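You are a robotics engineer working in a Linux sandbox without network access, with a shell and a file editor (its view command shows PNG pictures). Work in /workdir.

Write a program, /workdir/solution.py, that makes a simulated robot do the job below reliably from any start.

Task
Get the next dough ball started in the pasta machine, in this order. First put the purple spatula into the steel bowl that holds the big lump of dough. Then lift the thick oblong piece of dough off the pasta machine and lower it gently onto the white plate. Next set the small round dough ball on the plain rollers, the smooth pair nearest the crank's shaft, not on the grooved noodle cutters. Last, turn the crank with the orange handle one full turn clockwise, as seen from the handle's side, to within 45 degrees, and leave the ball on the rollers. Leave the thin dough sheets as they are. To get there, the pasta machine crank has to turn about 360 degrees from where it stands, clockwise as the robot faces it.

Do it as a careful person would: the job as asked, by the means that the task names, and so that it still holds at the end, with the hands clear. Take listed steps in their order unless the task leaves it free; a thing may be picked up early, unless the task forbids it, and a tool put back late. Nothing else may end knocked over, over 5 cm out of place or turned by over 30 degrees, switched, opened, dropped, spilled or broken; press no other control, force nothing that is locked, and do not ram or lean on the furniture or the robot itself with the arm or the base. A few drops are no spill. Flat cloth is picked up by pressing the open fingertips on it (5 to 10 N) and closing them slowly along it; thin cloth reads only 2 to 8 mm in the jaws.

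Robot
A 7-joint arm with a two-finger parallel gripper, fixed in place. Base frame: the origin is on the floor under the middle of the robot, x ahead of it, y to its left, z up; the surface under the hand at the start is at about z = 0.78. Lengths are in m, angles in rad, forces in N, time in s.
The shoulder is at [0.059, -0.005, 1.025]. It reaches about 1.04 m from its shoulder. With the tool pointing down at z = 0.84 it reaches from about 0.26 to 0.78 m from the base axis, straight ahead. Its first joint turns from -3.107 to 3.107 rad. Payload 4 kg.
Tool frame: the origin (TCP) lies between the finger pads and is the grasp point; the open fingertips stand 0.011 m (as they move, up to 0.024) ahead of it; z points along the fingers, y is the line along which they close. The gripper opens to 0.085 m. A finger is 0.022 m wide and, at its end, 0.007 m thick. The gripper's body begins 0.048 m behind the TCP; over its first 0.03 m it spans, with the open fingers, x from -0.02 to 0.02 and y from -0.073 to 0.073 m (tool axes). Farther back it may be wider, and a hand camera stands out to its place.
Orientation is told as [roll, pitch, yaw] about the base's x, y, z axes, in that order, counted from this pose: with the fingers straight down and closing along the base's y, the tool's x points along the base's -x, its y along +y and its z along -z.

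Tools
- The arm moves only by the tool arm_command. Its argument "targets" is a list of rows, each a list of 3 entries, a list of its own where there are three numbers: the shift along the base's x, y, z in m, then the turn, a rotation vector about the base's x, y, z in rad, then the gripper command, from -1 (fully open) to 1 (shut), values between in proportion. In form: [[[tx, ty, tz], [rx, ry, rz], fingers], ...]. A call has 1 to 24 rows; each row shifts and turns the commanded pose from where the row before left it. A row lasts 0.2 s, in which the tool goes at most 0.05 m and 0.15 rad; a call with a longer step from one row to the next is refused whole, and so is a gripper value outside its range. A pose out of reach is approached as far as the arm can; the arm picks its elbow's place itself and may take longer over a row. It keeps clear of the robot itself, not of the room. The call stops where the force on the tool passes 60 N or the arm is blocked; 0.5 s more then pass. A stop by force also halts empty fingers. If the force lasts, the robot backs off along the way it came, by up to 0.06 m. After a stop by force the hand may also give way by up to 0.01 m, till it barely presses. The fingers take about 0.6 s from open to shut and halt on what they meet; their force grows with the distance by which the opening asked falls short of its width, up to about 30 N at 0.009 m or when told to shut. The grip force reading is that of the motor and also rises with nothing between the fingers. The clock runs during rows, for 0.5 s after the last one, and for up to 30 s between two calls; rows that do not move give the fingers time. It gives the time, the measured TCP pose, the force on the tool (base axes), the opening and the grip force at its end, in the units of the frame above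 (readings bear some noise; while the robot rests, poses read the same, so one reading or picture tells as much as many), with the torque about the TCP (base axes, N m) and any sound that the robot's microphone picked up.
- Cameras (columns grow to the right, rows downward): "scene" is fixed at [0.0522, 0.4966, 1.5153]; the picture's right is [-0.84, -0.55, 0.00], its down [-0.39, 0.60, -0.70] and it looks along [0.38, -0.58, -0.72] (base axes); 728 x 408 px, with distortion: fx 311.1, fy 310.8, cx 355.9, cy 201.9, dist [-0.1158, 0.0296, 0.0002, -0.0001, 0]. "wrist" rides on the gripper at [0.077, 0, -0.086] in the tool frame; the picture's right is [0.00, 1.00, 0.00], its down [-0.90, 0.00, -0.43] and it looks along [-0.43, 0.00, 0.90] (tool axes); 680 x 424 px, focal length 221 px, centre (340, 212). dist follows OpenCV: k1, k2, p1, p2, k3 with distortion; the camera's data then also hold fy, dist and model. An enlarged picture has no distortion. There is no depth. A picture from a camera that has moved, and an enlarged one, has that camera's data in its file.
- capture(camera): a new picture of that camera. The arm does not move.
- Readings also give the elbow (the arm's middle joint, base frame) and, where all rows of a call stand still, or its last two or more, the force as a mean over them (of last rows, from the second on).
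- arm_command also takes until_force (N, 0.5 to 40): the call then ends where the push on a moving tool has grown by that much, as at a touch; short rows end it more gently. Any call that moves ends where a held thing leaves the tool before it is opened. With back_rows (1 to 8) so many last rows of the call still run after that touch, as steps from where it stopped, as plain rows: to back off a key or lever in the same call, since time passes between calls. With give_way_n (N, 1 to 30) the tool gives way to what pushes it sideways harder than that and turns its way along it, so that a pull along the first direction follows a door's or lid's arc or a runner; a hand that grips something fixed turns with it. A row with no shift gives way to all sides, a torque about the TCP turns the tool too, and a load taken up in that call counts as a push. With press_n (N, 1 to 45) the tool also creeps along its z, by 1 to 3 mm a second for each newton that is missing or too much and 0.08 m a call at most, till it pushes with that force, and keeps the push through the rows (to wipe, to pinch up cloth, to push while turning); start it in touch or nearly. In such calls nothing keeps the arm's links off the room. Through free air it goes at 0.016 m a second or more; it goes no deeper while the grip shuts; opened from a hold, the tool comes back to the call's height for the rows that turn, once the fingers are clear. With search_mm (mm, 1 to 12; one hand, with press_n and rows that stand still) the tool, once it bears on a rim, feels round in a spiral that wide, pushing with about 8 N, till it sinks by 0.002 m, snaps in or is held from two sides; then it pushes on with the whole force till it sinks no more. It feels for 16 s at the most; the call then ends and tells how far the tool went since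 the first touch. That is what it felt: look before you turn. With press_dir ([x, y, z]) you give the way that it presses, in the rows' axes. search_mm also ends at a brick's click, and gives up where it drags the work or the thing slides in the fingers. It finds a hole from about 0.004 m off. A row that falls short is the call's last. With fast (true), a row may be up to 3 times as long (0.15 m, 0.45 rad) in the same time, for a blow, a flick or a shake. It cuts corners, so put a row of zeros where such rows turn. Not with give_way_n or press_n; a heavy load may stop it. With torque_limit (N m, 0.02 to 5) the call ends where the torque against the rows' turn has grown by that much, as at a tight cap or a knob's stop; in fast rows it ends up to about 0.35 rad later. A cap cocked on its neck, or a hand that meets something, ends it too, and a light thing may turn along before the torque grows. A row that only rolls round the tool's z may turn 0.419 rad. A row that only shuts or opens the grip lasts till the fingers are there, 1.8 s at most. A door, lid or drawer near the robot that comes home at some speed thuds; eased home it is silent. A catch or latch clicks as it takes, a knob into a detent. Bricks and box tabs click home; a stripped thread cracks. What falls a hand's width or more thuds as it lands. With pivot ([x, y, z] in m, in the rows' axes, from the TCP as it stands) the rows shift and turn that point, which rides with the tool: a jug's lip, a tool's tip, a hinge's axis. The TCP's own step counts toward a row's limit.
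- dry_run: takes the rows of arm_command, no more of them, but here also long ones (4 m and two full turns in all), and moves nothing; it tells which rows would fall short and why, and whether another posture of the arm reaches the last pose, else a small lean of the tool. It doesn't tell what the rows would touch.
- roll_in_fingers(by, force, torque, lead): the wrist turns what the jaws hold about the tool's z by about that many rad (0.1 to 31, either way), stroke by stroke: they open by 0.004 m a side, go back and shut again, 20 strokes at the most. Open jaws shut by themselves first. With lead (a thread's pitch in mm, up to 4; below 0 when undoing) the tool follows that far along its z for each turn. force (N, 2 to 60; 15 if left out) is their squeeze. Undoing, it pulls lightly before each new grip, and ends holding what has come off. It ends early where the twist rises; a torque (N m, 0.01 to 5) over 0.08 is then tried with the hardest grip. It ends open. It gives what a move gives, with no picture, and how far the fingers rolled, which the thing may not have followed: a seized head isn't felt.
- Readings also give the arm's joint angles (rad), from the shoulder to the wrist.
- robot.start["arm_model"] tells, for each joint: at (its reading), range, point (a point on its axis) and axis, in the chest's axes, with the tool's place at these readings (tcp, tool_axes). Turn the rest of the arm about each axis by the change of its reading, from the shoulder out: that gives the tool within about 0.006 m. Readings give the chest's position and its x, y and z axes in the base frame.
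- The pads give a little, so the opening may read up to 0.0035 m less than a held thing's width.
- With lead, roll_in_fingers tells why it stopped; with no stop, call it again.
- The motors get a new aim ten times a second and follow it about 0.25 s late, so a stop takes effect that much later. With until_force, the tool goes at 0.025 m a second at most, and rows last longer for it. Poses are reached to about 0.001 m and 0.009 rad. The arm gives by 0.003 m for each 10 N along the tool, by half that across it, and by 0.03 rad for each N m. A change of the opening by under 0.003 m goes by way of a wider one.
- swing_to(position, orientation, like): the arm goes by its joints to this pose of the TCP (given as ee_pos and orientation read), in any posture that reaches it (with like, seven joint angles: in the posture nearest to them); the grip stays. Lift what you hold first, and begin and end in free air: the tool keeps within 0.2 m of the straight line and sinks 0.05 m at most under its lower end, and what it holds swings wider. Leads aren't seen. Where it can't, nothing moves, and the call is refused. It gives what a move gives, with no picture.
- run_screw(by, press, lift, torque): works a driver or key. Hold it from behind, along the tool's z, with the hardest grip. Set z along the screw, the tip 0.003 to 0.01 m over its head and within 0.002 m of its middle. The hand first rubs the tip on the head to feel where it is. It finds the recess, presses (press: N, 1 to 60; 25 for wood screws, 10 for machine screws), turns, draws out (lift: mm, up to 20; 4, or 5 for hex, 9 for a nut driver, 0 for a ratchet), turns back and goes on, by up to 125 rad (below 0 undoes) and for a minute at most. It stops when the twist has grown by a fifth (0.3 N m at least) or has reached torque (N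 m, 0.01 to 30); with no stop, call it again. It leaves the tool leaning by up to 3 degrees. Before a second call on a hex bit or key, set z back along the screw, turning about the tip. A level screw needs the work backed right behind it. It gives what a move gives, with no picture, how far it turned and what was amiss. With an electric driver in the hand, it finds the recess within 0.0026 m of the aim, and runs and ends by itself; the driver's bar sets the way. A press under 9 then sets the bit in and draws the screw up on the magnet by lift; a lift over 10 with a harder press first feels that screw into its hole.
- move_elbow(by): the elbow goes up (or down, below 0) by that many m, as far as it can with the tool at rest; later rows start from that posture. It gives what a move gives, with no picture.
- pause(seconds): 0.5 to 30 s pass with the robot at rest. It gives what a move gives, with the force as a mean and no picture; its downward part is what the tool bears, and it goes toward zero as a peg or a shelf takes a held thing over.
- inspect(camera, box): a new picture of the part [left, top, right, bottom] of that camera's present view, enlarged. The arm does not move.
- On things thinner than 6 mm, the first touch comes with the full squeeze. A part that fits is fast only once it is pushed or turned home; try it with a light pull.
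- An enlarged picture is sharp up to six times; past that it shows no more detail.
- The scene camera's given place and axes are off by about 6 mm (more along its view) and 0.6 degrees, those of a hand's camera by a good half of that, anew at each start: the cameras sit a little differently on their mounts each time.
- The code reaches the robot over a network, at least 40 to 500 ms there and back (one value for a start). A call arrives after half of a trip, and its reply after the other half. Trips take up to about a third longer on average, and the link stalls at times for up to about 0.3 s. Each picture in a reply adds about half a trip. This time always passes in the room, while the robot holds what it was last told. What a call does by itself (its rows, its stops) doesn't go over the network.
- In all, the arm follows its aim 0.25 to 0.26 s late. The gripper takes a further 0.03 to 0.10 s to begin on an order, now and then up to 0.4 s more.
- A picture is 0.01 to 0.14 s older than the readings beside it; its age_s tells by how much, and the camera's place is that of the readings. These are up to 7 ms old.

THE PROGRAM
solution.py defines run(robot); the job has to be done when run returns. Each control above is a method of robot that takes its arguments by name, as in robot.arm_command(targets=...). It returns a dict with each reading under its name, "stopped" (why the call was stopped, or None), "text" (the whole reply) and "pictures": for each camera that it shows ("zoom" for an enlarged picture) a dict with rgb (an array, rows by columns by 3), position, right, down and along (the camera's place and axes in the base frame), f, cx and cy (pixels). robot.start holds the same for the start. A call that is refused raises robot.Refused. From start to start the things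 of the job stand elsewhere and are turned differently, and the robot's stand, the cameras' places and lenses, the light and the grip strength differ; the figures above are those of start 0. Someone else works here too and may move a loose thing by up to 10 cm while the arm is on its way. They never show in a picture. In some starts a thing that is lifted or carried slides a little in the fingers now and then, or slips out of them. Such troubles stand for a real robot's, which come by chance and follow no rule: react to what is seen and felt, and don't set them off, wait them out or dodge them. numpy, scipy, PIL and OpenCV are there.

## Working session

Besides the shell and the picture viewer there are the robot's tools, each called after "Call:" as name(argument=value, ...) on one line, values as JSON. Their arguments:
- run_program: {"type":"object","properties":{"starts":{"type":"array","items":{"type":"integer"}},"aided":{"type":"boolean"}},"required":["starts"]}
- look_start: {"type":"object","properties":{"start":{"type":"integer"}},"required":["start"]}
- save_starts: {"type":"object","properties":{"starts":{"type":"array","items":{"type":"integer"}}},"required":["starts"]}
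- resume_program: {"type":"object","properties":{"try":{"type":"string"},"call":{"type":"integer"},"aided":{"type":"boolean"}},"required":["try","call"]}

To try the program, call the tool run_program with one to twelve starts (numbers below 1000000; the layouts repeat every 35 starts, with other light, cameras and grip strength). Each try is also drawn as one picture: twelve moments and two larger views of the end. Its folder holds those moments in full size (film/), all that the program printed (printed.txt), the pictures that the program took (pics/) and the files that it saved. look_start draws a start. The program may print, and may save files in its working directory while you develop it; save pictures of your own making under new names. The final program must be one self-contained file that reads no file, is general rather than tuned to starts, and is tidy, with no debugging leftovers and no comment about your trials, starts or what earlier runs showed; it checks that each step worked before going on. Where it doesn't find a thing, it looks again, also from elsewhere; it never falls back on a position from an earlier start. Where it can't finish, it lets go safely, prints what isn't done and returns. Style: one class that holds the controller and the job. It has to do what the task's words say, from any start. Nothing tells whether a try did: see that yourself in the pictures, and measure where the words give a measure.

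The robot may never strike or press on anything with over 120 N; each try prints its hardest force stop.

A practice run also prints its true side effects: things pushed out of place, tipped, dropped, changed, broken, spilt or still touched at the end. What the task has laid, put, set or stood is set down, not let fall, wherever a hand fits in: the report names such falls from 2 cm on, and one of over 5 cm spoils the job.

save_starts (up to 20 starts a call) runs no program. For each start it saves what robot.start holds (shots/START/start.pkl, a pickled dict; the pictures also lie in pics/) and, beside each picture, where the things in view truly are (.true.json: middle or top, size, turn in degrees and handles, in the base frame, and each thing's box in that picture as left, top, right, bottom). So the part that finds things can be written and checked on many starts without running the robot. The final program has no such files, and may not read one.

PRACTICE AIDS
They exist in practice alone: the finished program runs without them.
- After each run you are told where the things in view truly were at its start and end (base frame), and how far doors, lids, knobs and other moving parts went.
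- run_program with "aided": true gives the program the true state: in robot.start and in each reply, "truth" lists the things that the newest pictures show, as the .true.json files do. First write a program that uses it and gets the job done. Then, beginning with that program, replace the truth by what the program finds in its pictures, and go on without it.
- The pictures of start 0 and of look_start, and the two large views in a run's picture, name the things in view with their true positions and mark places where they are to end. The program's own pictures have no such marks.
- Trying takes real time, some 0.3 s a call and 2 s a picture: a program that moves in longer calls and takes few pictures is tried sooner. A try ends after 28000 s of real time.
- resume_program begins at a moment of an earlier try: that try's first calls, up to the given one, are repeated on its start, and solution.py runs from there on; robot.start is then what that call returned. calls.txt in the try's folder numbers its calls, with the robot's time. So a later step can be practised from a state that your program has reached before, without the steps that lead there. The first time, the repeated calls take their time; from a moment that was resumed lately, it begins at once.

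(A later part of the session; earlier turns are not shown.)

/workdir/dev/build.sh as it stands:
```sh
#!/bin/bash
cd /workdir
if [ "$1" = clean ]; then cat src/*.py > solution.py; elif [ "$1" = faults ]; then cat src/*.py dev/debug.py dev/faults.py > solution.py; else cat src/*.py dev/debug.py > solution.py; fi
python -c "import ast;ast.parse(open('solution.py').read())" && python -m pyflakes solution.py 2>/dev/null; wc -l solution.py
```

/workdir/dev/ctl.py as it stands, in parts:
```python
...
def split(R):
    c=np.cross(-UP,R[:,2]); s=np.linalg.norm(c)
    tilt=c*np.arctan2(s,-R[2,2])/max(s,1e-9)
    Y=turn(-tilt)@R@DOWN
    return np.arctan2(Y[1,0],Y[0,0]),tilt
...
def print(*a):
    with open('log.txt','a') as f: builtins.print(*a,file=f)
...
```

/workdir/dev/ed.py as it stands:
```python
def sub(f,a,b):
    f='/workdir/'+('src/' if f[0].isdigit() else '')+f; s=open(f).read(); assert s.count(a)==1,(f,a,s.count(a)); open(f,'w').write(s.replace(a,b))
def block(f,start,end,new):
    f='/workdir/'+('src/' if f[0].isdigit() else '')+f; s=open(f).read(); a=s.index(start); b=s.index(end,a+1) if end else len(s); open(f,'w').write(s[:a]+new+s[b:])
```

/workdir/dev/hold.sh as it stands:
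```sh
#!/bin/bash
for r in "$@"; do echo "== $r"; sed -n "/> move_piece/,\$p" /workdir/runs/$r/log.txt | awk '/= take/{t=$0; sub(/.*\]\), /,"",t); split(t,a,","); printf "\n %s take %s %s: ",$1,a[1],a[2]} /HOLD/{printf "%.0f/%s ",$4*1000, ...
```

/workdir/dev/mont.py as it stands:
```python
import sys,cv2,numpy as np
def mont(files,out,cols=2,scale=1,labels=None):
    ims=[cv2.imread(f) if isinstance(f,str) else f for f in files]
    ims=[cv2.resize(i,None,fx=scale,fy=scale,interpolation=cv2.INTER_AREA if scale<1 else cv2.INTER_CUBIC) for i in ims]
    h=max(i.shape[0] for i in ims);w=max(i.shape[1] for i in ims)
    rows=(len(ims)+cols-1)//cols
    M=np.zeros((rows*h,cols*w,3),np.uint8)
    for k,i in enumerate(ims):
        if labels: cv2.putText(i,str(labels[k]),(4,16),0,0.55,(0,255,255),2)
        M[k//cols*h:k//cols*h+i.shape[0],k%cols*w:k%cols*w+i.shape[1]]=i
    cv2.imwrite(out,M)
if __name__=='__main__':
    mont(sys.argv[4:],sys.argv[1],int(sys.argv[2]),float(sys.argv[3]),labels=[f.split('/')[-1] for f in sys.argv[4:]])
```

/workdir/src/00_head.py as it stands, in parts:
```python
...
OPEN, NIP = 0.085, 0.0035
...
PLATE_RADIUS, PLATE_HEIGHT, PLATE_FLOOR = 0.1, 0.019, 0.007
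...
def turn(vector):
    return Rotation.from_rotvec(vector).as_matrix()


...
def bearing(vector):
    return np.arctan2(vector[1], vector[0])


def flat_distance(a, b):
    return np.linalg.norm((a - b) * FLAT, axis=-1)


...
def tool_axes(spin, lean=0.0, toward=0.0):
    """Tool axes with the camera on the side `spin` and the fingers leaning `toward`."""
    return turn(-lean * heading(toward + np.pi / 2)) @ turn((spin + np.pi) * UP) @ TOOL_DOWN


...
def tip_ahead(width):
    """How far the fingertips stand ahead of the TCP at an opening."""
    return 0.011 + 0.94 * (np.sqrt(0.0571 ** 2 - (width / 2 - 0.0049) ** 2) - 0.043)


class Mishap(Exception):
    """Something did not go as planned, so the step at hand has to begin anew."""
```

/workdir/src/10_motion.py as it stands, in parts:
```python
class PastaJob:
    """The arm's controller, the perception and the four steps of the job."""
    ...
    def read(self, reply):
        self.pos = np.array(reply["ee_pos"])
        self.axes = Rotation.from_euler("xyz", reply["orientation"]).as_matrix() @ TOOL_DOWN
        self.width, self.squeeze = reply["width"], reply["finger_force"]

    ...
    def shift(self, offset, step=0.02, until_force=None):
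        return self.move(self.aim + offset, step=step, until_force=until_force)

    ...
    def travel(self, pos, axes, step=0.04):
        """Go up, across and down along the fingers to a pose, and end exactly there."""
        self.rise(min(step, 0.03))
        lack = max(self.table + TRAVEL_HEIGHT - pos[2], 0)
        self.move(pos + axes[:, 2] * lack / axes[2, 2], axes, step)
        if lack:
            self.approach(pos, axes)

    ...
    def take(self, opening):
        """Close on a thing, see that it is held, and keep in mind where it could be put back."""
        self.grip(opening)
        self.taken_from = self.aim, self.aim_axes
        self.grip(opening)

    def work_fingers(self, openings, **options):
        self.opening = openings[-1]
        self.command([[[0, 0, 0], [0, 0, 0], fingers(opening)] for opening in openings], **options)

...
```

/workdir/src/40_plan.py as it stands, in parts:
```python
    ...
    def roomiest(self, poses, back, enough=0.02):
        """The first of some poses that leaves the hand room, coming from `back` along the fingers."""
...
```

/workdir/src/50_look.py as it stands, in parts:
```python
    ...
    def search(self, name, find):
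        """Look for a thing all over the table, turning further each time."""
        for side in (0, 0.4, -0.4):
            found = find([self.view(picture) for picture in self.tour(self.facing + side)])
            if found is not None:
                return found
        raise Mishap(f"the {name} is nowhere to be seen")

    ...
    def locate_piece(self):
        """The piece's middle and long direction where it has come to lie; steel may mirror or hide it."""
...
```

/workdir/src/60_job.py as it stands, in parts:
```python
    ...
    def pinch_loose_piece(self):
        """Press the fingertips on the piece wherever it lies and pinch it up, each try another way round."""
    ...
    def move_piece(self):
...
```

```bash
cd /workdir && for s in 4 14; do echo == $s; sed -n '/INJECT/,$p' runs/023_start$s/log.txt | grep -v HOLD | head -48 | cut -c1-190; done; dev/hold.sh 023_start3 | cut -c1-200
```

```text
== 4
 43  76.7   INJECT move_piece plate
 44  78.2      TRUE flattened dough piece [0.42, -0.097, 0.801]   
 46  80.7 ! move_piece Mishap('the fingers are empty') 
 46  80.7 > recover
 48  83.7   = release None (([ 0.4212, -0.0968,  1.0087]), 0.0302, 0.0, [-0.002, 0.195, 0.314, 1.773, -0.058, 1.18, 0.279])
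 49  85.2 > piece_on_plate
 49  85.2   > locate_plate
 51  86.5     = find_plate [ 0.3363 -0.0769  0.7981] 0.74
 51  86.5   = locate_plate (view) 
 51  86.5 = piece_on_plate False 
 51  86.5 > move_piece
 51  86.5   > locate_plate
 53  87.7     = find_plate [ 0.3365 -0.077   0.7981] 0.74
 53  87.7   = locate_plate (view) 
 57  92.4   = piece_on_guide None 
 57  92.4   > pinch_loose_piece
 61  97.2     = find_piece [ 0.4264 -0.0949  0.8032] [-0.9983  0.0582  0.    ] 0.012 
 71 105.7     = find_piece [ 0.4261 -0.0946  0.8042] [-0.9966  0.0829  0.    ] 0.013 
 71 105.7     = locate_piece ([ 0.4207 -0.0929  0.7891] [-0.9966  0.0827  0.    ]) 
 71 105.7     = roomiest ([ 0.4207 -0.0929  0.8106] <(3, 3)>) [-1.65  0.  ]
 76 120.2        CALL arm_command 3 [ 0.4203 -0.0935  0.8193] F [0.1, -0.1, 1.4] w 0.0464 ommanded pose now lies on the row's line, as far along as the tool got 
 76 120.2        TRUE flattened dough piece [0.419, -0.098, 0.795]   
 77 124.9        CALL arm_command  [ 0.4208 -0.0928  0.82  ] F [1.9, 3.8, 9.9] w 0.0081  
 77 124.9        TRUE flattened dough piece [0.416, -0.096, 0.799]   
 77 124.9        TRUE side plate [0.326, -0.09, 0.79] 3.0 0 
 78 126.0        CALL arm_command  [ 0.4212 -0.0927  0.8201] F [2.5, 2.7, 9.1] w 0.0076  
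 79 127.1        CALL arm_command  [ 0.4212 -0.0927  0.8202] F [1.9, 3.9, 9.9] w 0.0076  
 79 127.1     = take None (([ 0.4212, -0.0927,  0.8202]), 0.0076, 26.6, [0.091, 0.534, 0.483, 2.072, -0.422, 0.641, -0.974])
 80 129.0        TRUE flattened dough piece [0.417, -0.097, 0.833]   
 80 129.0        TRUE side plate [0.329, -0.092, 0.801] 5.0 13 
 80 129.0   = roomiest ([ 0.3365 -0.077   0.8103] <(3, 3)>) [-0.25  0.  ]
 81 131.2      TRUE flattened dough piece [0.417, -0.097, 0.937]   
 81 131.2      TRUE side plate [0.361, -0.091, 0.844] 4.0 45 
 82 134.5      TRUE flattened dough piece [0.337, -0.078, 0.912]   
 82 134.5      TRUE side plate [0.241, -0.093, 0.786] 12.0 33 
 83 134.5   = ring_stays False 
 83 134.5   > locate_plate
 84 136.0        TRUE flattened dough piece [0.33, -0.077, 0.949]   
 85 136.0     = find_plate [ 0.2053 -0.0832  0.7981] 0.47
 85 136.0   = locate_plate (view) 
 85 136.0   = roomiest ([ 0.2117 -0.0865  0.8093] <(3, 3)>) [-0.49  0.3 ]
 86 138.0      TRUE flattened dough piece [0.222, -0.085, 0.905]   
 86 138.0      TRUE side plate [0.168, -0.117, 0.769] 25.0 28 
 87 138.0   = ring_stays False 
 87 138.0   > locate_plate
 88 139.7        TRUE flattened dough piece [0.214, -0.085, 0.944]   
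 88 139.7        TRUE side plate [0.166, -0.121, 0.771] 23.0 34 
 89 139.7     = find_plate [ 0.1585 -0.1322  0.7981] 0.38
== 14
 40  69.2   INJECT move_piece 0.5
 41  70.6      TRUE flattened dough piece [0.55, -0.423, 0.903]   
 43  73.0 ! move_piece Mishap('the fingers are empty') 
 43  73.0 > recover
 45  75.9   = release None (([ 0.548 , -0.4126,  1.013 ]), 0.0307, 0.0, [-0.677, 0.881, 0.099, 0.595, -0.08, 1.667, 0.681])
 46  77.3 > piece_on_plate
 46  77.3   > locate_plate
 48  80.9     = find_plate [0.3246 0.0854 0.7987] 0.82
 48  80.9   = locate_plate (view) 
 48  80.9 = piece_on_plate False 
 48  80.9 > move_piece
 48  80.9   > locate_plate
 50  82.0     = find_plate [0.3244 0.0853 0.7987] 0.82
 50  82.0   = locate_plate (view) 
 54  86.9   = piece_on_guide None 
 54  86.9   > pinch_loose_piece
 58  91.1     = find_piece [ 0.5532 -0.4207  0.9098] [-0.9947  0.1025  0.    ] 0.014 
 62  94.2     = find_piece [ 0.5515 -0.4203  0.9015] [-0.9972  0.0754  0.    ] 0.014 
 62  94.2     = locate_piece ([ 0.5483 -0.4198  0.9015] [-0.9968  0.0796 -0.    ]) 
 62  94.2     = roomiest ([ 0.5483 -0.4198  0.923 ] <(3, 3)>) [-1.65  0.  ]
 66 104.6        CALL arm_command 3 [ 0.5479 -0.4207  0.9274] F [0.0, -0.7, 0.7] w 0.046 ommanded pose now lies on the row's line, as far along as the tool got 
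 67 107.8        CALL arm_command  [ 0.5483 -0.4208  0.9261] F [-0.5, -1.0, 6.0] w 0.0024  
 67 107.8        TRUE flattened dough piece [0.55, -0.424, 0.9]   
 68 108.8        CALL arm_command  [ 0.5483 -0.4207  0.9261] F [-0.7, -0.5, 5.5] w 0.0024  
 69 109.9        CALL arm_command  [ 0.5478 -0.4208  0.9261] F [35111.9, -22241.4, -167613.5] w 0.0348 he simulation cannot go on; the commanded pose is now the measured one 
 69 109.9        TRUE purple spatula [0.522, -0.196, 0.784] -151.0 0 
 69 109.9        TRUE floury dough bowl [0.608, 0.158, 0.828] -90.0 0 
 69 109.9        TRUE side plate [0.706, 1.38, 1.262] -115.0 0 
 69 109.9     ! take Mishap('stopped in row 1: the simulation cannot go on; the commanded pose is now the measured one') 
 69 109.9   ! pinch_loose_piece Mishap('stopped in row 1: the simulation cannot go on; the commanded pose is now the measured one') 
 69 109.9 ! move_piece Mishap('stopped in row 1: the simulation cannot go on; the commanded pose is now the measured one') 
 69 109.9 > recover
== 023_start3

     28 piece_on_guide -0.0385  (z.902) 6/10.7 
 36 take 0.0055  10.7: 5/10.2 (z.91) 5/7.9 (z.949) 4/7.6 (z.948) 4/7.3 (z.946) INJ (z.79) 4/0.0 REL 
     54 piece_on_guide None  
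     66 locate_piece ([ 0.5765 -0.3001 0.7874] [-0.9923 0.124 -0. ])  
     66 roomiest ([ 0.5765 -0.3001 0.8089] <(3, 3)>) [1.45 0. ] (z.787) 1/0.9 
 75 take 0.0011  0.9: 4/0.1 
     76 ! pinch_loose_piece Mishap('the fingers are empty')  REL 
     88 piece_on_guide None  
     99 locate_piece ([ 0.5789 -0.3018 0.7874] [-0.9999 0.0156 0. ])  
     99 roomiest ([ 0.5789 -0.3018 0.8089] <(3, 3)>) [-0.02 0. ] (z.786) 4/0.0 
     107 ! pinch_loose_piece Mishap('the fingers are empty')  (z.786) (z.814) (z.788) REL 
     119 piece_on_guide None  
     133 locate_piece ([ 0.5548 -0.3124 0.7874] [-0.9247 -0.3806 -0. ])  
     133 roomiest ([ 0.5548 -0.3124 0.8089] <(3, 3)>) [1.18 0. ] (z.787) 2/3.1 
 142 take 0.0019  3.1: LEFT 3/0.1 (z.786) 
     143 ! pinch_loose_piece Mishap('the fingers are empty')  REL 
     155 piece_on_guide None  
     170 locate_piece ([ 0.5576 -0.3075 0.7874] [-0.7566 -0.6538 -0. ])  
     170 roomiest ([ 0.5576 -0.3075 0.8089] <(3, 3)>) [0.71 0. ] (z.788) 6/9.8 
 178 take 0.0055  9.8: 5/8.5 (z.822) 5/8.3 (z.945) 5/8.1 (z.945) 5/8.2 (z.945) 
     182 roomiest ([0.2912 0.0904 0.8085] <(3, 3)>) [0.39 0.1 ] 5/7.6 (z.946) 5/7.8 (z.826) 5/7.6 5/8.1 (z.795) (z.795) (z.794) REL 
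```

View /workdir/runs/023_start4/film.png

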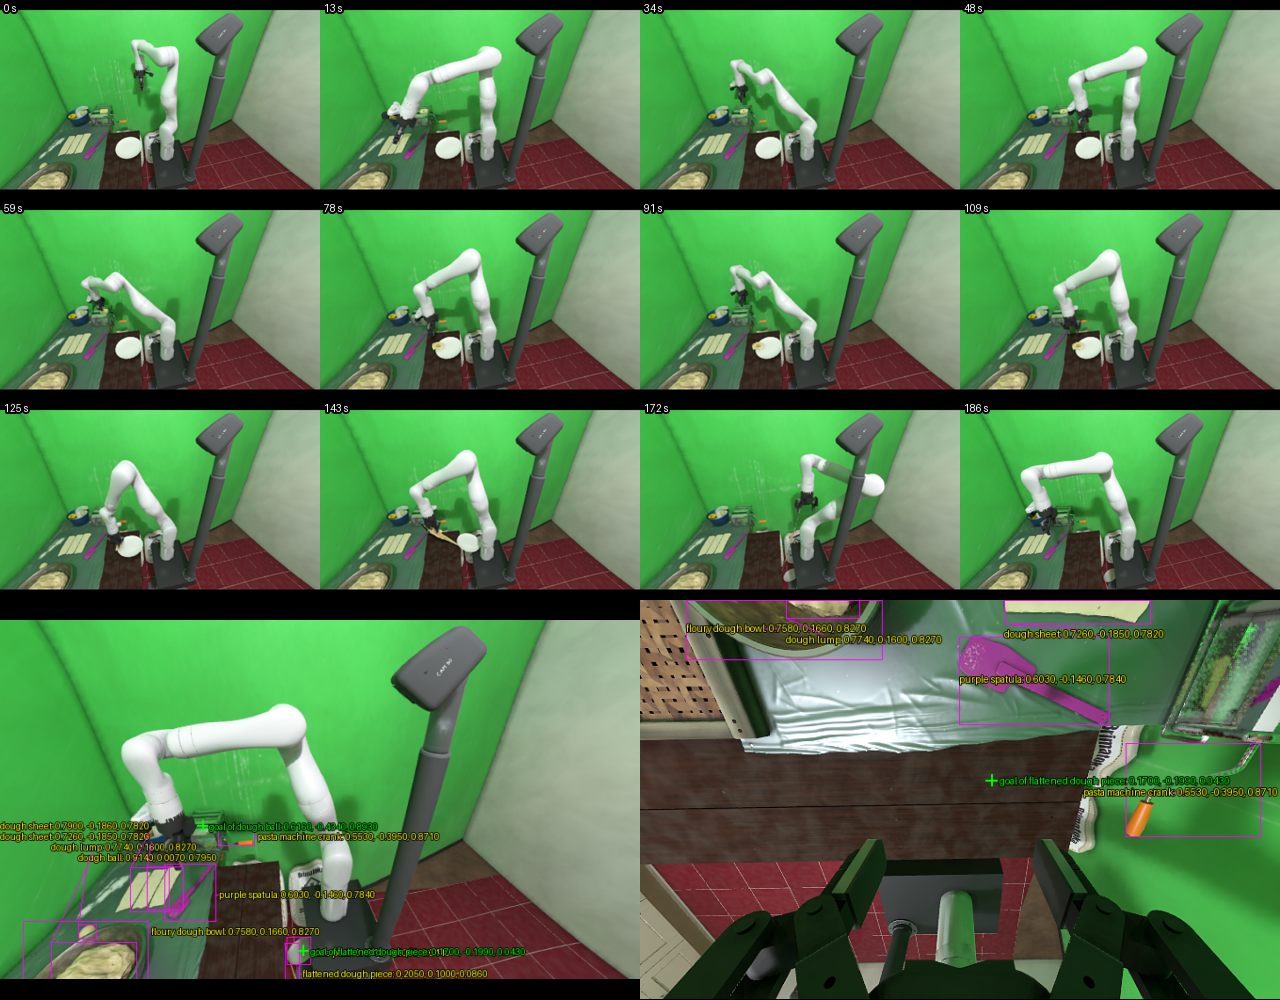

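```bash
cd /workdir && for d in runs/01[0-9]* runs/02[0-3]*; do echo -n "$(basename $d): "; awk '/> pinch_piece_on_guide/{g="G"} /> pinch_loose_piece/{g="L"} /> move_ball/{g=""} g!="" && /= take/{n=split($0,a,"\\]\\), "); split(a[2],b,","); printf "%s w%s f%s; ",g,b[1],b[2]; g=""} /! move_piece/{printf "LOST; "}' $d/log.txt; echo; done | awk 'NF>1' | cut -c1-150; grep -l "cannot go on" runs/*/log.txt
```

```text
010_start0: G w0.0116 f 4.6; 
011_start1: G w0.0114 f 4.7; 
011_start8: G w0.0111 f 3.5; 
011_start9: G w0.01 f 3.7; 
012_start10: G w0.0117 f 4.4; 
012_start11: G w0.0101 f 5.3; 
012_start2: G w0.0094 f 4.9; 
012_start3: G w0.0107 f 5.3; 
012_start4: G w0.0099 f 4.6; 
012_start5: G w0.0108 f 4.9; 
012_start6: G w0.01 f 4.2; 
012_start7: G w0.0106 f 3.3; 
015_start12: G w0.0099 f 4.4; 
015_start13: G w0.0105 f 4.8; 
015_start14: G w0.0094 f 4.4; 
015_start15: G w0.0116 f 4.3; 
015_start16: G w0.0095 f 3.4; 
015_start17: G w0.0103 f 4.2; 
015_start18: G w0.0111 f 4.7; 
015_start19: G w0.0103 f 3.8; 
015_start40: G w0.011 f 3.6; 
016_start12: G w0.0114 f 4.2; 
016_start13: G w0.0113 f 4.4; 
016_start14: G w0.0104 f 3.8; LOST; L w0.012 f 0.5; LOST; L w0.0119 f 0.2; LOST; L w0.0155 f 13.4; LOST; L w0.0351 f 16.3; LOST; 
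016_start16: G w0.0105 f 4.6; 
016_start17: G w0.0111 f 4.9; LOST; L w0.0131 f 3.5; 
016_start2: G w0.0104 f 4.8; 
016_start3: G w0.011 f 4.6; LOST; L w0.0112 f 3.6; 
016_start7: G w0.007 f 8.3; LOST; LOST; LOST; LOST; LOST; 
018_start0: G w0.0107 f 4.4; LOST; G w0.0213 f 30.1; LOST; L w0.0085 f 1.2; LOST; L w0.0089 f 0.1; LOST; L w0.0084 f 0.0; LOST; 
018_start1: G w0.0101 f 4.6; LOST; L w0.0052 f 2.9; LOST; L w0.0124 f 12.9; LOST; L w0.0089 f 1.8; LOST; LOST; 
018_start3: G w0.0111 f 3.8; LOST; L w0.0078 f 0.1; LOST; L w0.009 f 1.7; LOST; L w0.0094 f 1.7; LOST; L w0.0078 f 1.8; LOST; 
018_start4: G w0.0104 f 4.8; LOST; L w0.0084 f 1.3; LOST; L w0.0088 f 2.2; LOST; L w0.0052 f 2.7; LOST; L w0.008 f 0.0; LOST; 
018_start6: G w0.0101 f 3.8; LOST; G w0.0072 f 4.8; LOST; L w0.0093 f 3.1; LOST; L w0.0073 f 3.5; LOST; 
018_start7: G w0.0121 f 5.7; LOST; L w0.0098 f 2.2; LOST; L w0.0108 f 2.3; 
018_start8: G w0.0101 f 3.7; LOST; L w0.0109 f 10.5; LOST; L w0.0153 f 25.4; LOST; L w0.0119 f 10.9; LOST; L w0.0098 f 5.0; LOST; 
019_start0: G w0.0081 f None; 
019_start3: G w0.0058 f None; 
019_start6: G w0.0041 f None; 
019_start7: G w0.0061 f None; 
020_start0: G w0.0054 f 5.6; LOST; L w0.0044 f 2.7; LOST; L w0.0044 f 3.6; LOST; L w0.0068 f 9.4; 
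020_start11: G w0.0052 f 8.0; LOST; L w0.0031 f 3.9; LOST; L w0.0028 f 6.0; LOST; L w0.0049 f 7.6; 
020_start14: G w0.0048 f 8.3; LOST; L w0.0031 f 6.7; LOST; L w0.0035 f 24.1; LOST; LOST; L w0.0032 f 7.8; LOST; L w0.0022 f 31.3; 
020_start3: G w0.0056 f 10.5; LOST; LOST; LOST; LOST; LOST; LOST; LOST; LOST; LOST; 
020_start4: G w0.0048 f 8.6; LOST; L w0.0037 f 8.3; LOST; L w0.0035 f 1.4; LOST; LOST; L w0.0016 f 1.6; LOST; LOST; LOST; LOST; LOST; 
020_start7: G w0.0061 f 8.1; LOST; L w0.0035 f 6.5; LOST; L w0.0061 f 8.3; LOST; L w0.0034 f 3.9; 
021_start0: G w0.0055 f 6.8; 
021_start11: G w0.0053 f 8.0; 
021_start14: G w0.0049 f 8.6; 
021_start3: G w0.0056 f 9.9; 
021_start4: G w0.0056 f 8.8; 
021_start7: G w0.0062 f 8.2; 
022_start35: G w0.0055 f 10.3; 
022_start36: G w0.0048 f 6.5; 
022_start38: G w0.005 f 10.8; 
022_start39: G w0.0053 f 10.7; 
022_start41: G w0.0051 f 7.6; 
022_start43: G w0.0049 f 6.4; 
022_start44: G w0.0066 f 6.9; 
022_start45: LOST; L w0.0037 f 5.1; 
023_start0: G w0.006 f 9.6; LOST; L w0.0049 f 3.3; 
023_start11: G w0.0055 f 9.2; LOST; L w0.0043 f 2.8; 
023_start14: G w0.0051 f 10.7; LOST; LOST; 
023_start3: G w0.0055 f 10.7; LOST; L w0.0011 f 0.9; LOST; LOST; L w0.0019 f 3.1; LOST; L w0.0055 f 9.8; 
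023_start4: G w0.0048 f 8.7; LOST; L w0.0076 f 26.6; LOST; LOST; LOST; LOST; 
023_start7: G w0.0062 f 8.1; LOST; LOST; LOST; LOST; LOST; 
runs/023_start14/log.txtawk: fatal: cannot open file `runs/013_start5/log.txt' for reading: No such file or directory
awk: fatal: cannot open file `runs/014_start5/log.txt' for reading: No such file or directory
```

```bash
cd /workdir && for d in runs/01[0-9]* runs/02[0-3]*; do [ -f $d/log.txt ] || continue; python - "$d" <<'EOF'
import sys,re
L=open(sys.argv[1]+'/log.txt').read().splitlines()
last=None;inj=False;first=set()
for i,l in enumerate(L):
    if '= take' in l: last=l; inj=False
    if 'INJECT' in l: inj=True
    m=re.search(r'! (move_\w+) (.*)',l)
    if m:
        if not inj and m.group(1) not in first:
            t=float(l.split()[1]); tt=float(last.split()[1]) if last else 0
            print(sys.argv[1][5:],m.group(1),m.group(2)[:60],'dt=%.1f'%(t-tt), 'call',l.split()[0])
        first.add(m.group(1))
EOF
done
```

```text
010_start1 move_spatula Mishap('the bowl is not made out') dt=28.4 call 96
010_start5 move_spatula Mishap('the bowl is not made out') dt=28.9 call 84
010_start9 move_spatula Mishap('stopped in row 8: the held thing left the tool; the  dt=3.5 call 42
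011_start5 move_spatula Mishap('the spatula has been moved') dt=60.1 call 35
011_start9 move_spatula Mishap('stopped in row 5: the held thing left the tool; the  dt=5.9 call 44
012_start10 move_spatula Mishap('stopped in row 5: the held thing left the tool; the  dt=8.3 call 45
012_start2 move_spatula Mishap('the spatula has been moved') dt=60.3 call 36
012_start5 move_spatula Mishap('stopped in row 5: the held thing left the tool; the  dt=7.9 call 47
015_start12 move_ball Mishap('a place that the job needs is out of reach') dt=28.1 call 120
015_start13 move_spatula Mishap('stopped in row 5: the held thing left the tool; the  dt=51.7 call 80
015_start15 move_spatula Mishap('stopped in row 5: the held thing left the tool; the  dt=17.9 call 48
015_start16 move_spatula Mishap('the spatula has been moved') dt=66.6 call 37
015_start16 move_ball Mishap('a place that the job needs is out of reach') dt=31.2 call 143
016_start7 move_piece Mishap('stopped in row 5: the held thing left the tool; the  dt=4.7 call 108
018_start1 move_spatula Mishap('the fingers are empty') dt=3.3 call 43
018_start6 move_piece Mishap('the fingers are empty') dt=4.9 call 72
018_start7 move_ball Mishap('the fingers are empty') dt=1.7 call 166
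019_start6 move_ball Mishap('the fingers are empty') dt=3.6 call 68
022_start45 move_piece Mishap('the fingers are empty')  dt=43.1 call 70
```

```bash
cd /workdir && for r in 016_start7 018_start6; do echo == $r; grep -n -A22 -m1 "> pinch_piece_on_guide" runs/$r/log.txt | cut -c1-170; done; ls runs/023_start3/
```

```text
== 016_start7
82: 96 155.0   > pinch_piece_on_guide
83-103 164.1        CALL arm_command 3 [ 0.53   -0.3954  0.9213] F [0.9, 1.3, 0.5] w 0.0363 ommanded pose now lies on the row's line, as far along as the tool got 
84-104 165.8        CALL arm_command  [ 0.5311 -0.3935  0.9231] F [-0.2, 4.5, 4.2] w 0.007  
85-104 165.8        TRUE flattened dough piece [0.534, -0.396, 0.904]   
86-104 165.8     = take None (([ 0.5311, -0.3935,  0.9231]), 0.007, 8.3, [-0.134, 0.778, 0.761, 1.351, -0.251, 0.942, 0.75])
87-105 167.4        TRUE flattened dough piece [0.535, -0.404, 0.912]   
88-106 169.0        TRUE flattened dough piece [0.535, -0.404, 0.953]   
89-107 169.0   = holds_dough True 
90-108 170.5      CALL arm_command  [ 0.5364 -0.3203  0.9727] F [0.5, 0.6, 0.1] w 0.0094 e held thing left the tool; the commanded pose is now the measured one 
91-108 170.5      TRUE flattened dough piece [0.539, -0.291, 0.79]   
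92-108 170.5 ! move_piece Mishap('stopped in row 5: the held thing left the tool; the commanded pose is now the measured one')
93-108 170.5 > recover
94-110 173.4   = release None (([ 0.5354, -0.3117,  1.011 ]), 0.0307, 0.0, [-0.044, 0.632, 0.756, 1.257, -0.206, 1.236, 0.667])
95-111 174.8 > piece_on_plate
96-111 174.8   > locate_plate
97-113 177.7     = find_plate [0.2976 0.0342 0.7978] 0.81
98-113 177.7   = locate_plate (view) 
99-113 177.7 = piece_on_plate False 
100-113 177.7 > move_piece
101-113 177.7   > locate_plate
102-115 178.6     = find_plate [0.2977 0.0342 0.7978] 0.81
103-115 178.6   = locate_plate (view) 
104-119 183.1   = piece_on_guide None 
== 018_start6
52: 61 115.9   > pinch_piece_on_guide
53- 68 126.6        CALL arm_command 3 [ 0.5296 -0.4454  0.9222] F [0.5, 1.2, 1.4] w 0.0369 ommanded pose now lies on the row's line, as far along as the tool got 
54- 69 128.0        CALL arm_command  [ 0.5304 -0.4431  0.9238] F [1.3, 3.8, 3.5] w 0.0101  
55- 69 128.0        TRUE flattened dough piece [0.533, -0.445, 0.904]   
56- 69 128.0     = take None (([ 0.5304, -0.4431,  0.9238]), 0.0101, 3.8, [-0.389, 0.775, 0.429, 1.218, 0.016, 0.967, 0.611])
57- 70 129.8        HOLD 0.0101 1.8
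58- 70 129.8        TRUE flattened dough piece [0.535, -0.453, 0.912]   
59- 71 131.6        HOLD 0.0101 0.7
60- 71 131.6        TRUE flattened dough piece [0.535, -0.455, 0.952]   
61- 72 132.9   ! pinch_piece_on_guide Mishap('the fingers are empty')
62- 72 132.9 ! move_piece Mishap('the fingers are empty')
63- 72 132.9 > recover
64- 73 134.3      TRUE flattened dough piece [0.536, -0.447, 0.903]   
65- 74 136.4   = release None (([ 0.5341, -0.4353,  1.0117]), 0.0302, 0.1, [-0.386, 0.705, 0.433, 1.058, 0.035, 1.194, 0.628])
66- 75 138.0 > piece_on_plate
67- 75 138.0   > locate_plate
68- 77 141.1     = find_plate [ 0.3034 -0.1088  0.7992] 0.82
69- 77 141.1   = locate_plate (view) 
70- 77 141.1 = piece_on_plate False 
71- 77 141.1 > move_piece
72- 77 141.1   > locate_plate
73- 79 142.6     = find_plate [ 0.3035 -0.1087  0.7992] 0.82
74- 79 142.6   = locate_plate (view) 
calls.txt
film
film.png
log.txt
pics
printed.txt
solution.py
v002.pkl
v004.pkl
v006.pkl
v008.pkl
v010.pkl
v012.pkl
v014.pkl
v016.pkl
v018.pkl
v020.pkl
v022.pkl
v024.pkl
v026.pkl
v028.pkl
v048.pkl
v050.pkl
v052.pkl
v054.pkl
v056.pkl
v058.pkl
v062.pkl
v066.pkl
v082.pkl
v084.pkl
v086.pkl
v088.pkl
v090.pkl
v092.pkl
v095.pkl
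v099.pkl
v113.pkl
v115.pkl
v117.pkl
v119.pkl
v121.pkl
v123.pkl
v127.pkl
v133.pkl
v149.pkl
v151.pkl
v153.pkl
v155.pkl
v157.pkl
v159.pkl
v164.pkl
v170.pkl
v184.pkl
v188.pkl
v193.pkl
```

```bash
cd /workdir && for r in 016_start17 018_start3; do sed -n '/def pinch_loose_piece/,/def move_piece/p' runs/$r/solution.py; done; python dev/rp.py 023_start3 62 66 95 99 127 133 164 170
```

```text
    def pinch_loose_piece(self):
        """Pinch the piece across its width wherever it has come to lie."""
        piece = self.find_piece(self.look_at(self.freed_at * FLAT + self.table * UP, 0.25, 0.24))
        piece = piece or self.search("oblong piece", self.find_piece)
        piece = self.find_piece(self.look_at(piece.middle, 0.1, 0.16)) or piece
        tips = piece.middle - min(0.012, piece.middle[2] - self.table - 0.002) * UP
        options = [tool_axes(bearing(way * piece.along), lean, self.azimuth(tips))
                   for lean in (0, 0.15, -0.15, 0.3, 0.45) for way in (1, -1)]
        pos, axes = self.roomiest([(tips - tip_ahead(0.01) * axes[:, 2], axes) for axes in options], 0.1)
        self.opening = 0.06
        self.travel(pos - 0.04 * axes[:, 2], axes)
        if self.shift(0.045 * axes[:, 2], 0.004, until_force=3):
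            self.shift(-0.005 * axes[:, 2])
        self.take(0.012)
        self.shift(0.04 * UP, 0.008)

    def move_piece(self):
    def pinch_loose_piece(self):
        """Press the fingertips on the piece wherever it lies and pinch it up, each try another way round."""
        piece = self.locate_piece()
        sides = np.roll([0.5, 0, 0.25, 0.75], -self.pinches) * np.pi + bearing(piece.along)
        self.pinches += 1
        options = [tool_axes(side + flip) @ turn((0, pitch, 0)) for pitch in (0, 0.2, -0.2, 0.4, -0.4, 0.55, -0.55)
                   for side in sides for flip in (0, np.pi)]
        self.opening = 0.045
        pos, axes = self.roomiest([(piece.middle - tip_ahead(self.opening) * axes[:, 2], axes)
                                   for axes in options], 0.1, 0.01)
        self.travel(pos - 0.03 * axes[:, 2], axes)
        self.shift(0.055 * axes[:, 2], 0.002, until_force=3)
        self.grip(0.03)
        self.take(0.009)
        self.shift(-0.04 * axes[:, 2], 0.008)

    def move_piece(self):
```

View /tmp/m.png

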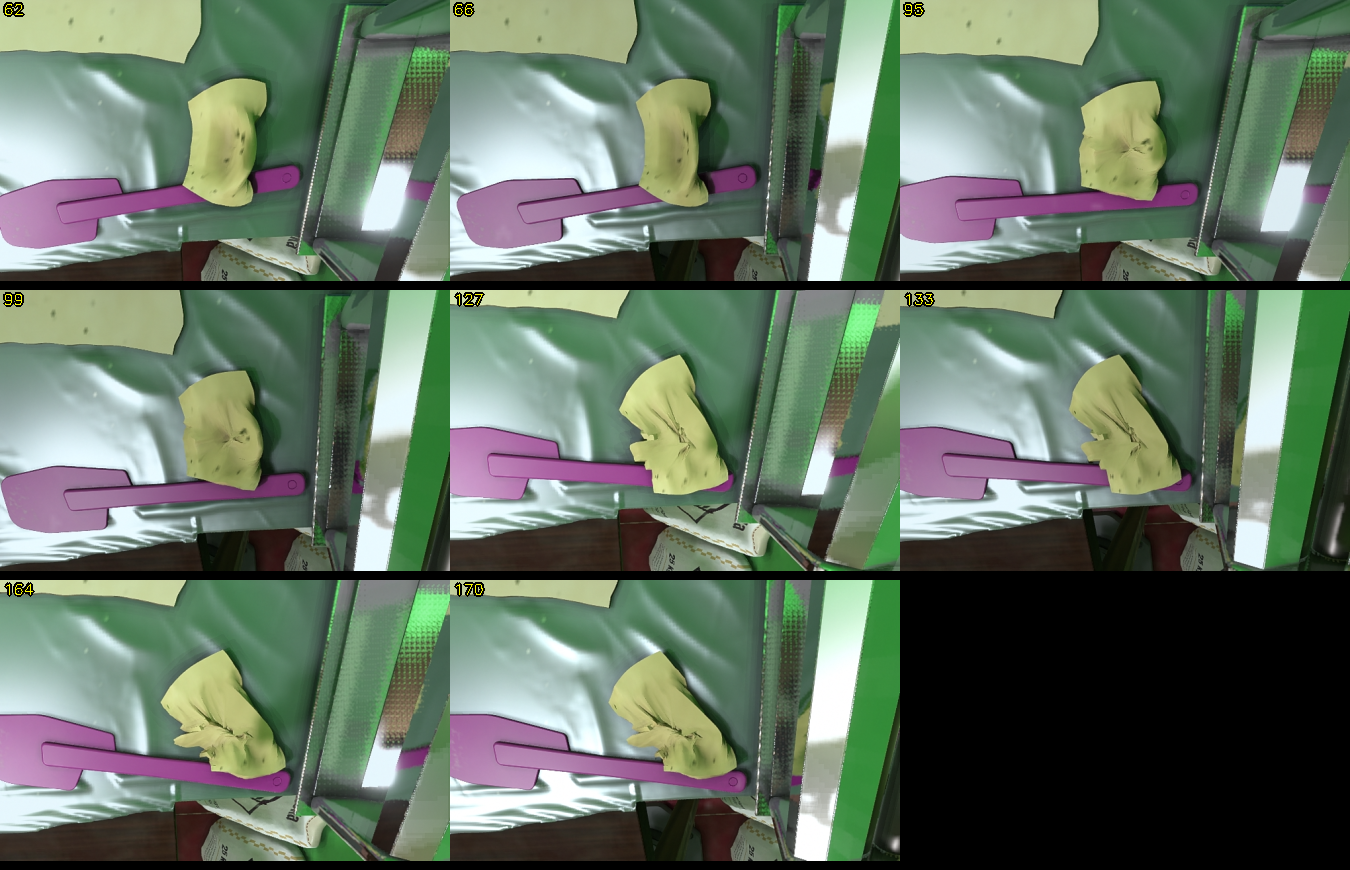

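```bash
cd /workdir && cp -r src /tmp/src_before_023 && cat > /tmp/e3.py <<'EOF'
import sys; sys.path.insert(0,'/workdir/dev')
from ed import *
block('60_job.py','    def pinch_loose_piece(self):','    def move_piece(self):','''    def pinch_loose_piece(self):
        """Press the open fingertips on the piece wherever it lies and gather it up.

        They close along the rollers or the plate's rim, so as not to catch these, or else across
        the piece. Each further try is turned a little.
        """
        middle, along = self.locate_piece()
        self.opening = 0.075
        if middle[2] > self.table + 0.08:
            along, self.opening = self.frame[:, 1], 0.06
        elif flat_distance(middle, self.plate) < PLATE_RADIUS + 0.03:
            along = middle - self.plate
        sides = bearing(along) + np.roll([0, 0.4, -0.4, 0.8, -0.8], -self.pinches)
        self.pinches += 1
        options = [tool_axes(side + flip) @ turn((0, pitch, 0))
                   for pitch in (0, 0.2, -0.2, 0.4, -0.4, 0.55, -0.55) for side in sides for flip in (0, np.pi)]
        pos, axes = self.roomiest([(middle - tip_ahead(self.opening) * axes[:, 2], axes)
                                   for axes in options], 0.1, 0.01)
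        self.travel(pos - 0.03 * axes[:, 2], axes)
        self.shift(0.046 * axes[:, 2], 0.002, until_force=3)
        self.work_fingers(np.linspace(self.opening, 0.012, 12), press_n=4)
        self.aim = self.pos
        self.shift(-0.002 * axes[:, 2])
        self.take(NIP)
        if self.squeeze > 18:
            self.taken_from = None
            raise Mishap("the fingers have caught something hard")
        self.shift(-0.04 * axes[:, 2], 0.008)

''')
EOF
python /tmp/e3.py; cat > dev/faults.py <<'EOF'

FAULTS={0:[('move_piece',[(0.0,0.13),(-0.02,0.2)])],3:[('move_piece',[(-0.01,0.12),(-0.1,0.3)])],4:[('move_piece',['plate'])],7:[('move_piece',[(-0.03,0.0),(-0.01,0.17)])],11:[('move_piece',[(-0.01,0.03),(0,0.11)])],14:[('move_piece',[0.5,(-0.02,0.08)])]}
TRIES=8
PastaJob.turn_crank=lambda self:None
PastaJob.crank_turned=lambda self:True
PastaJob.move_ball=lambda self:None
PastaJob.ball_on_rollers=lambda self:True
EOF
dev/build.sh faults
```

```text
1317 solution.py
```

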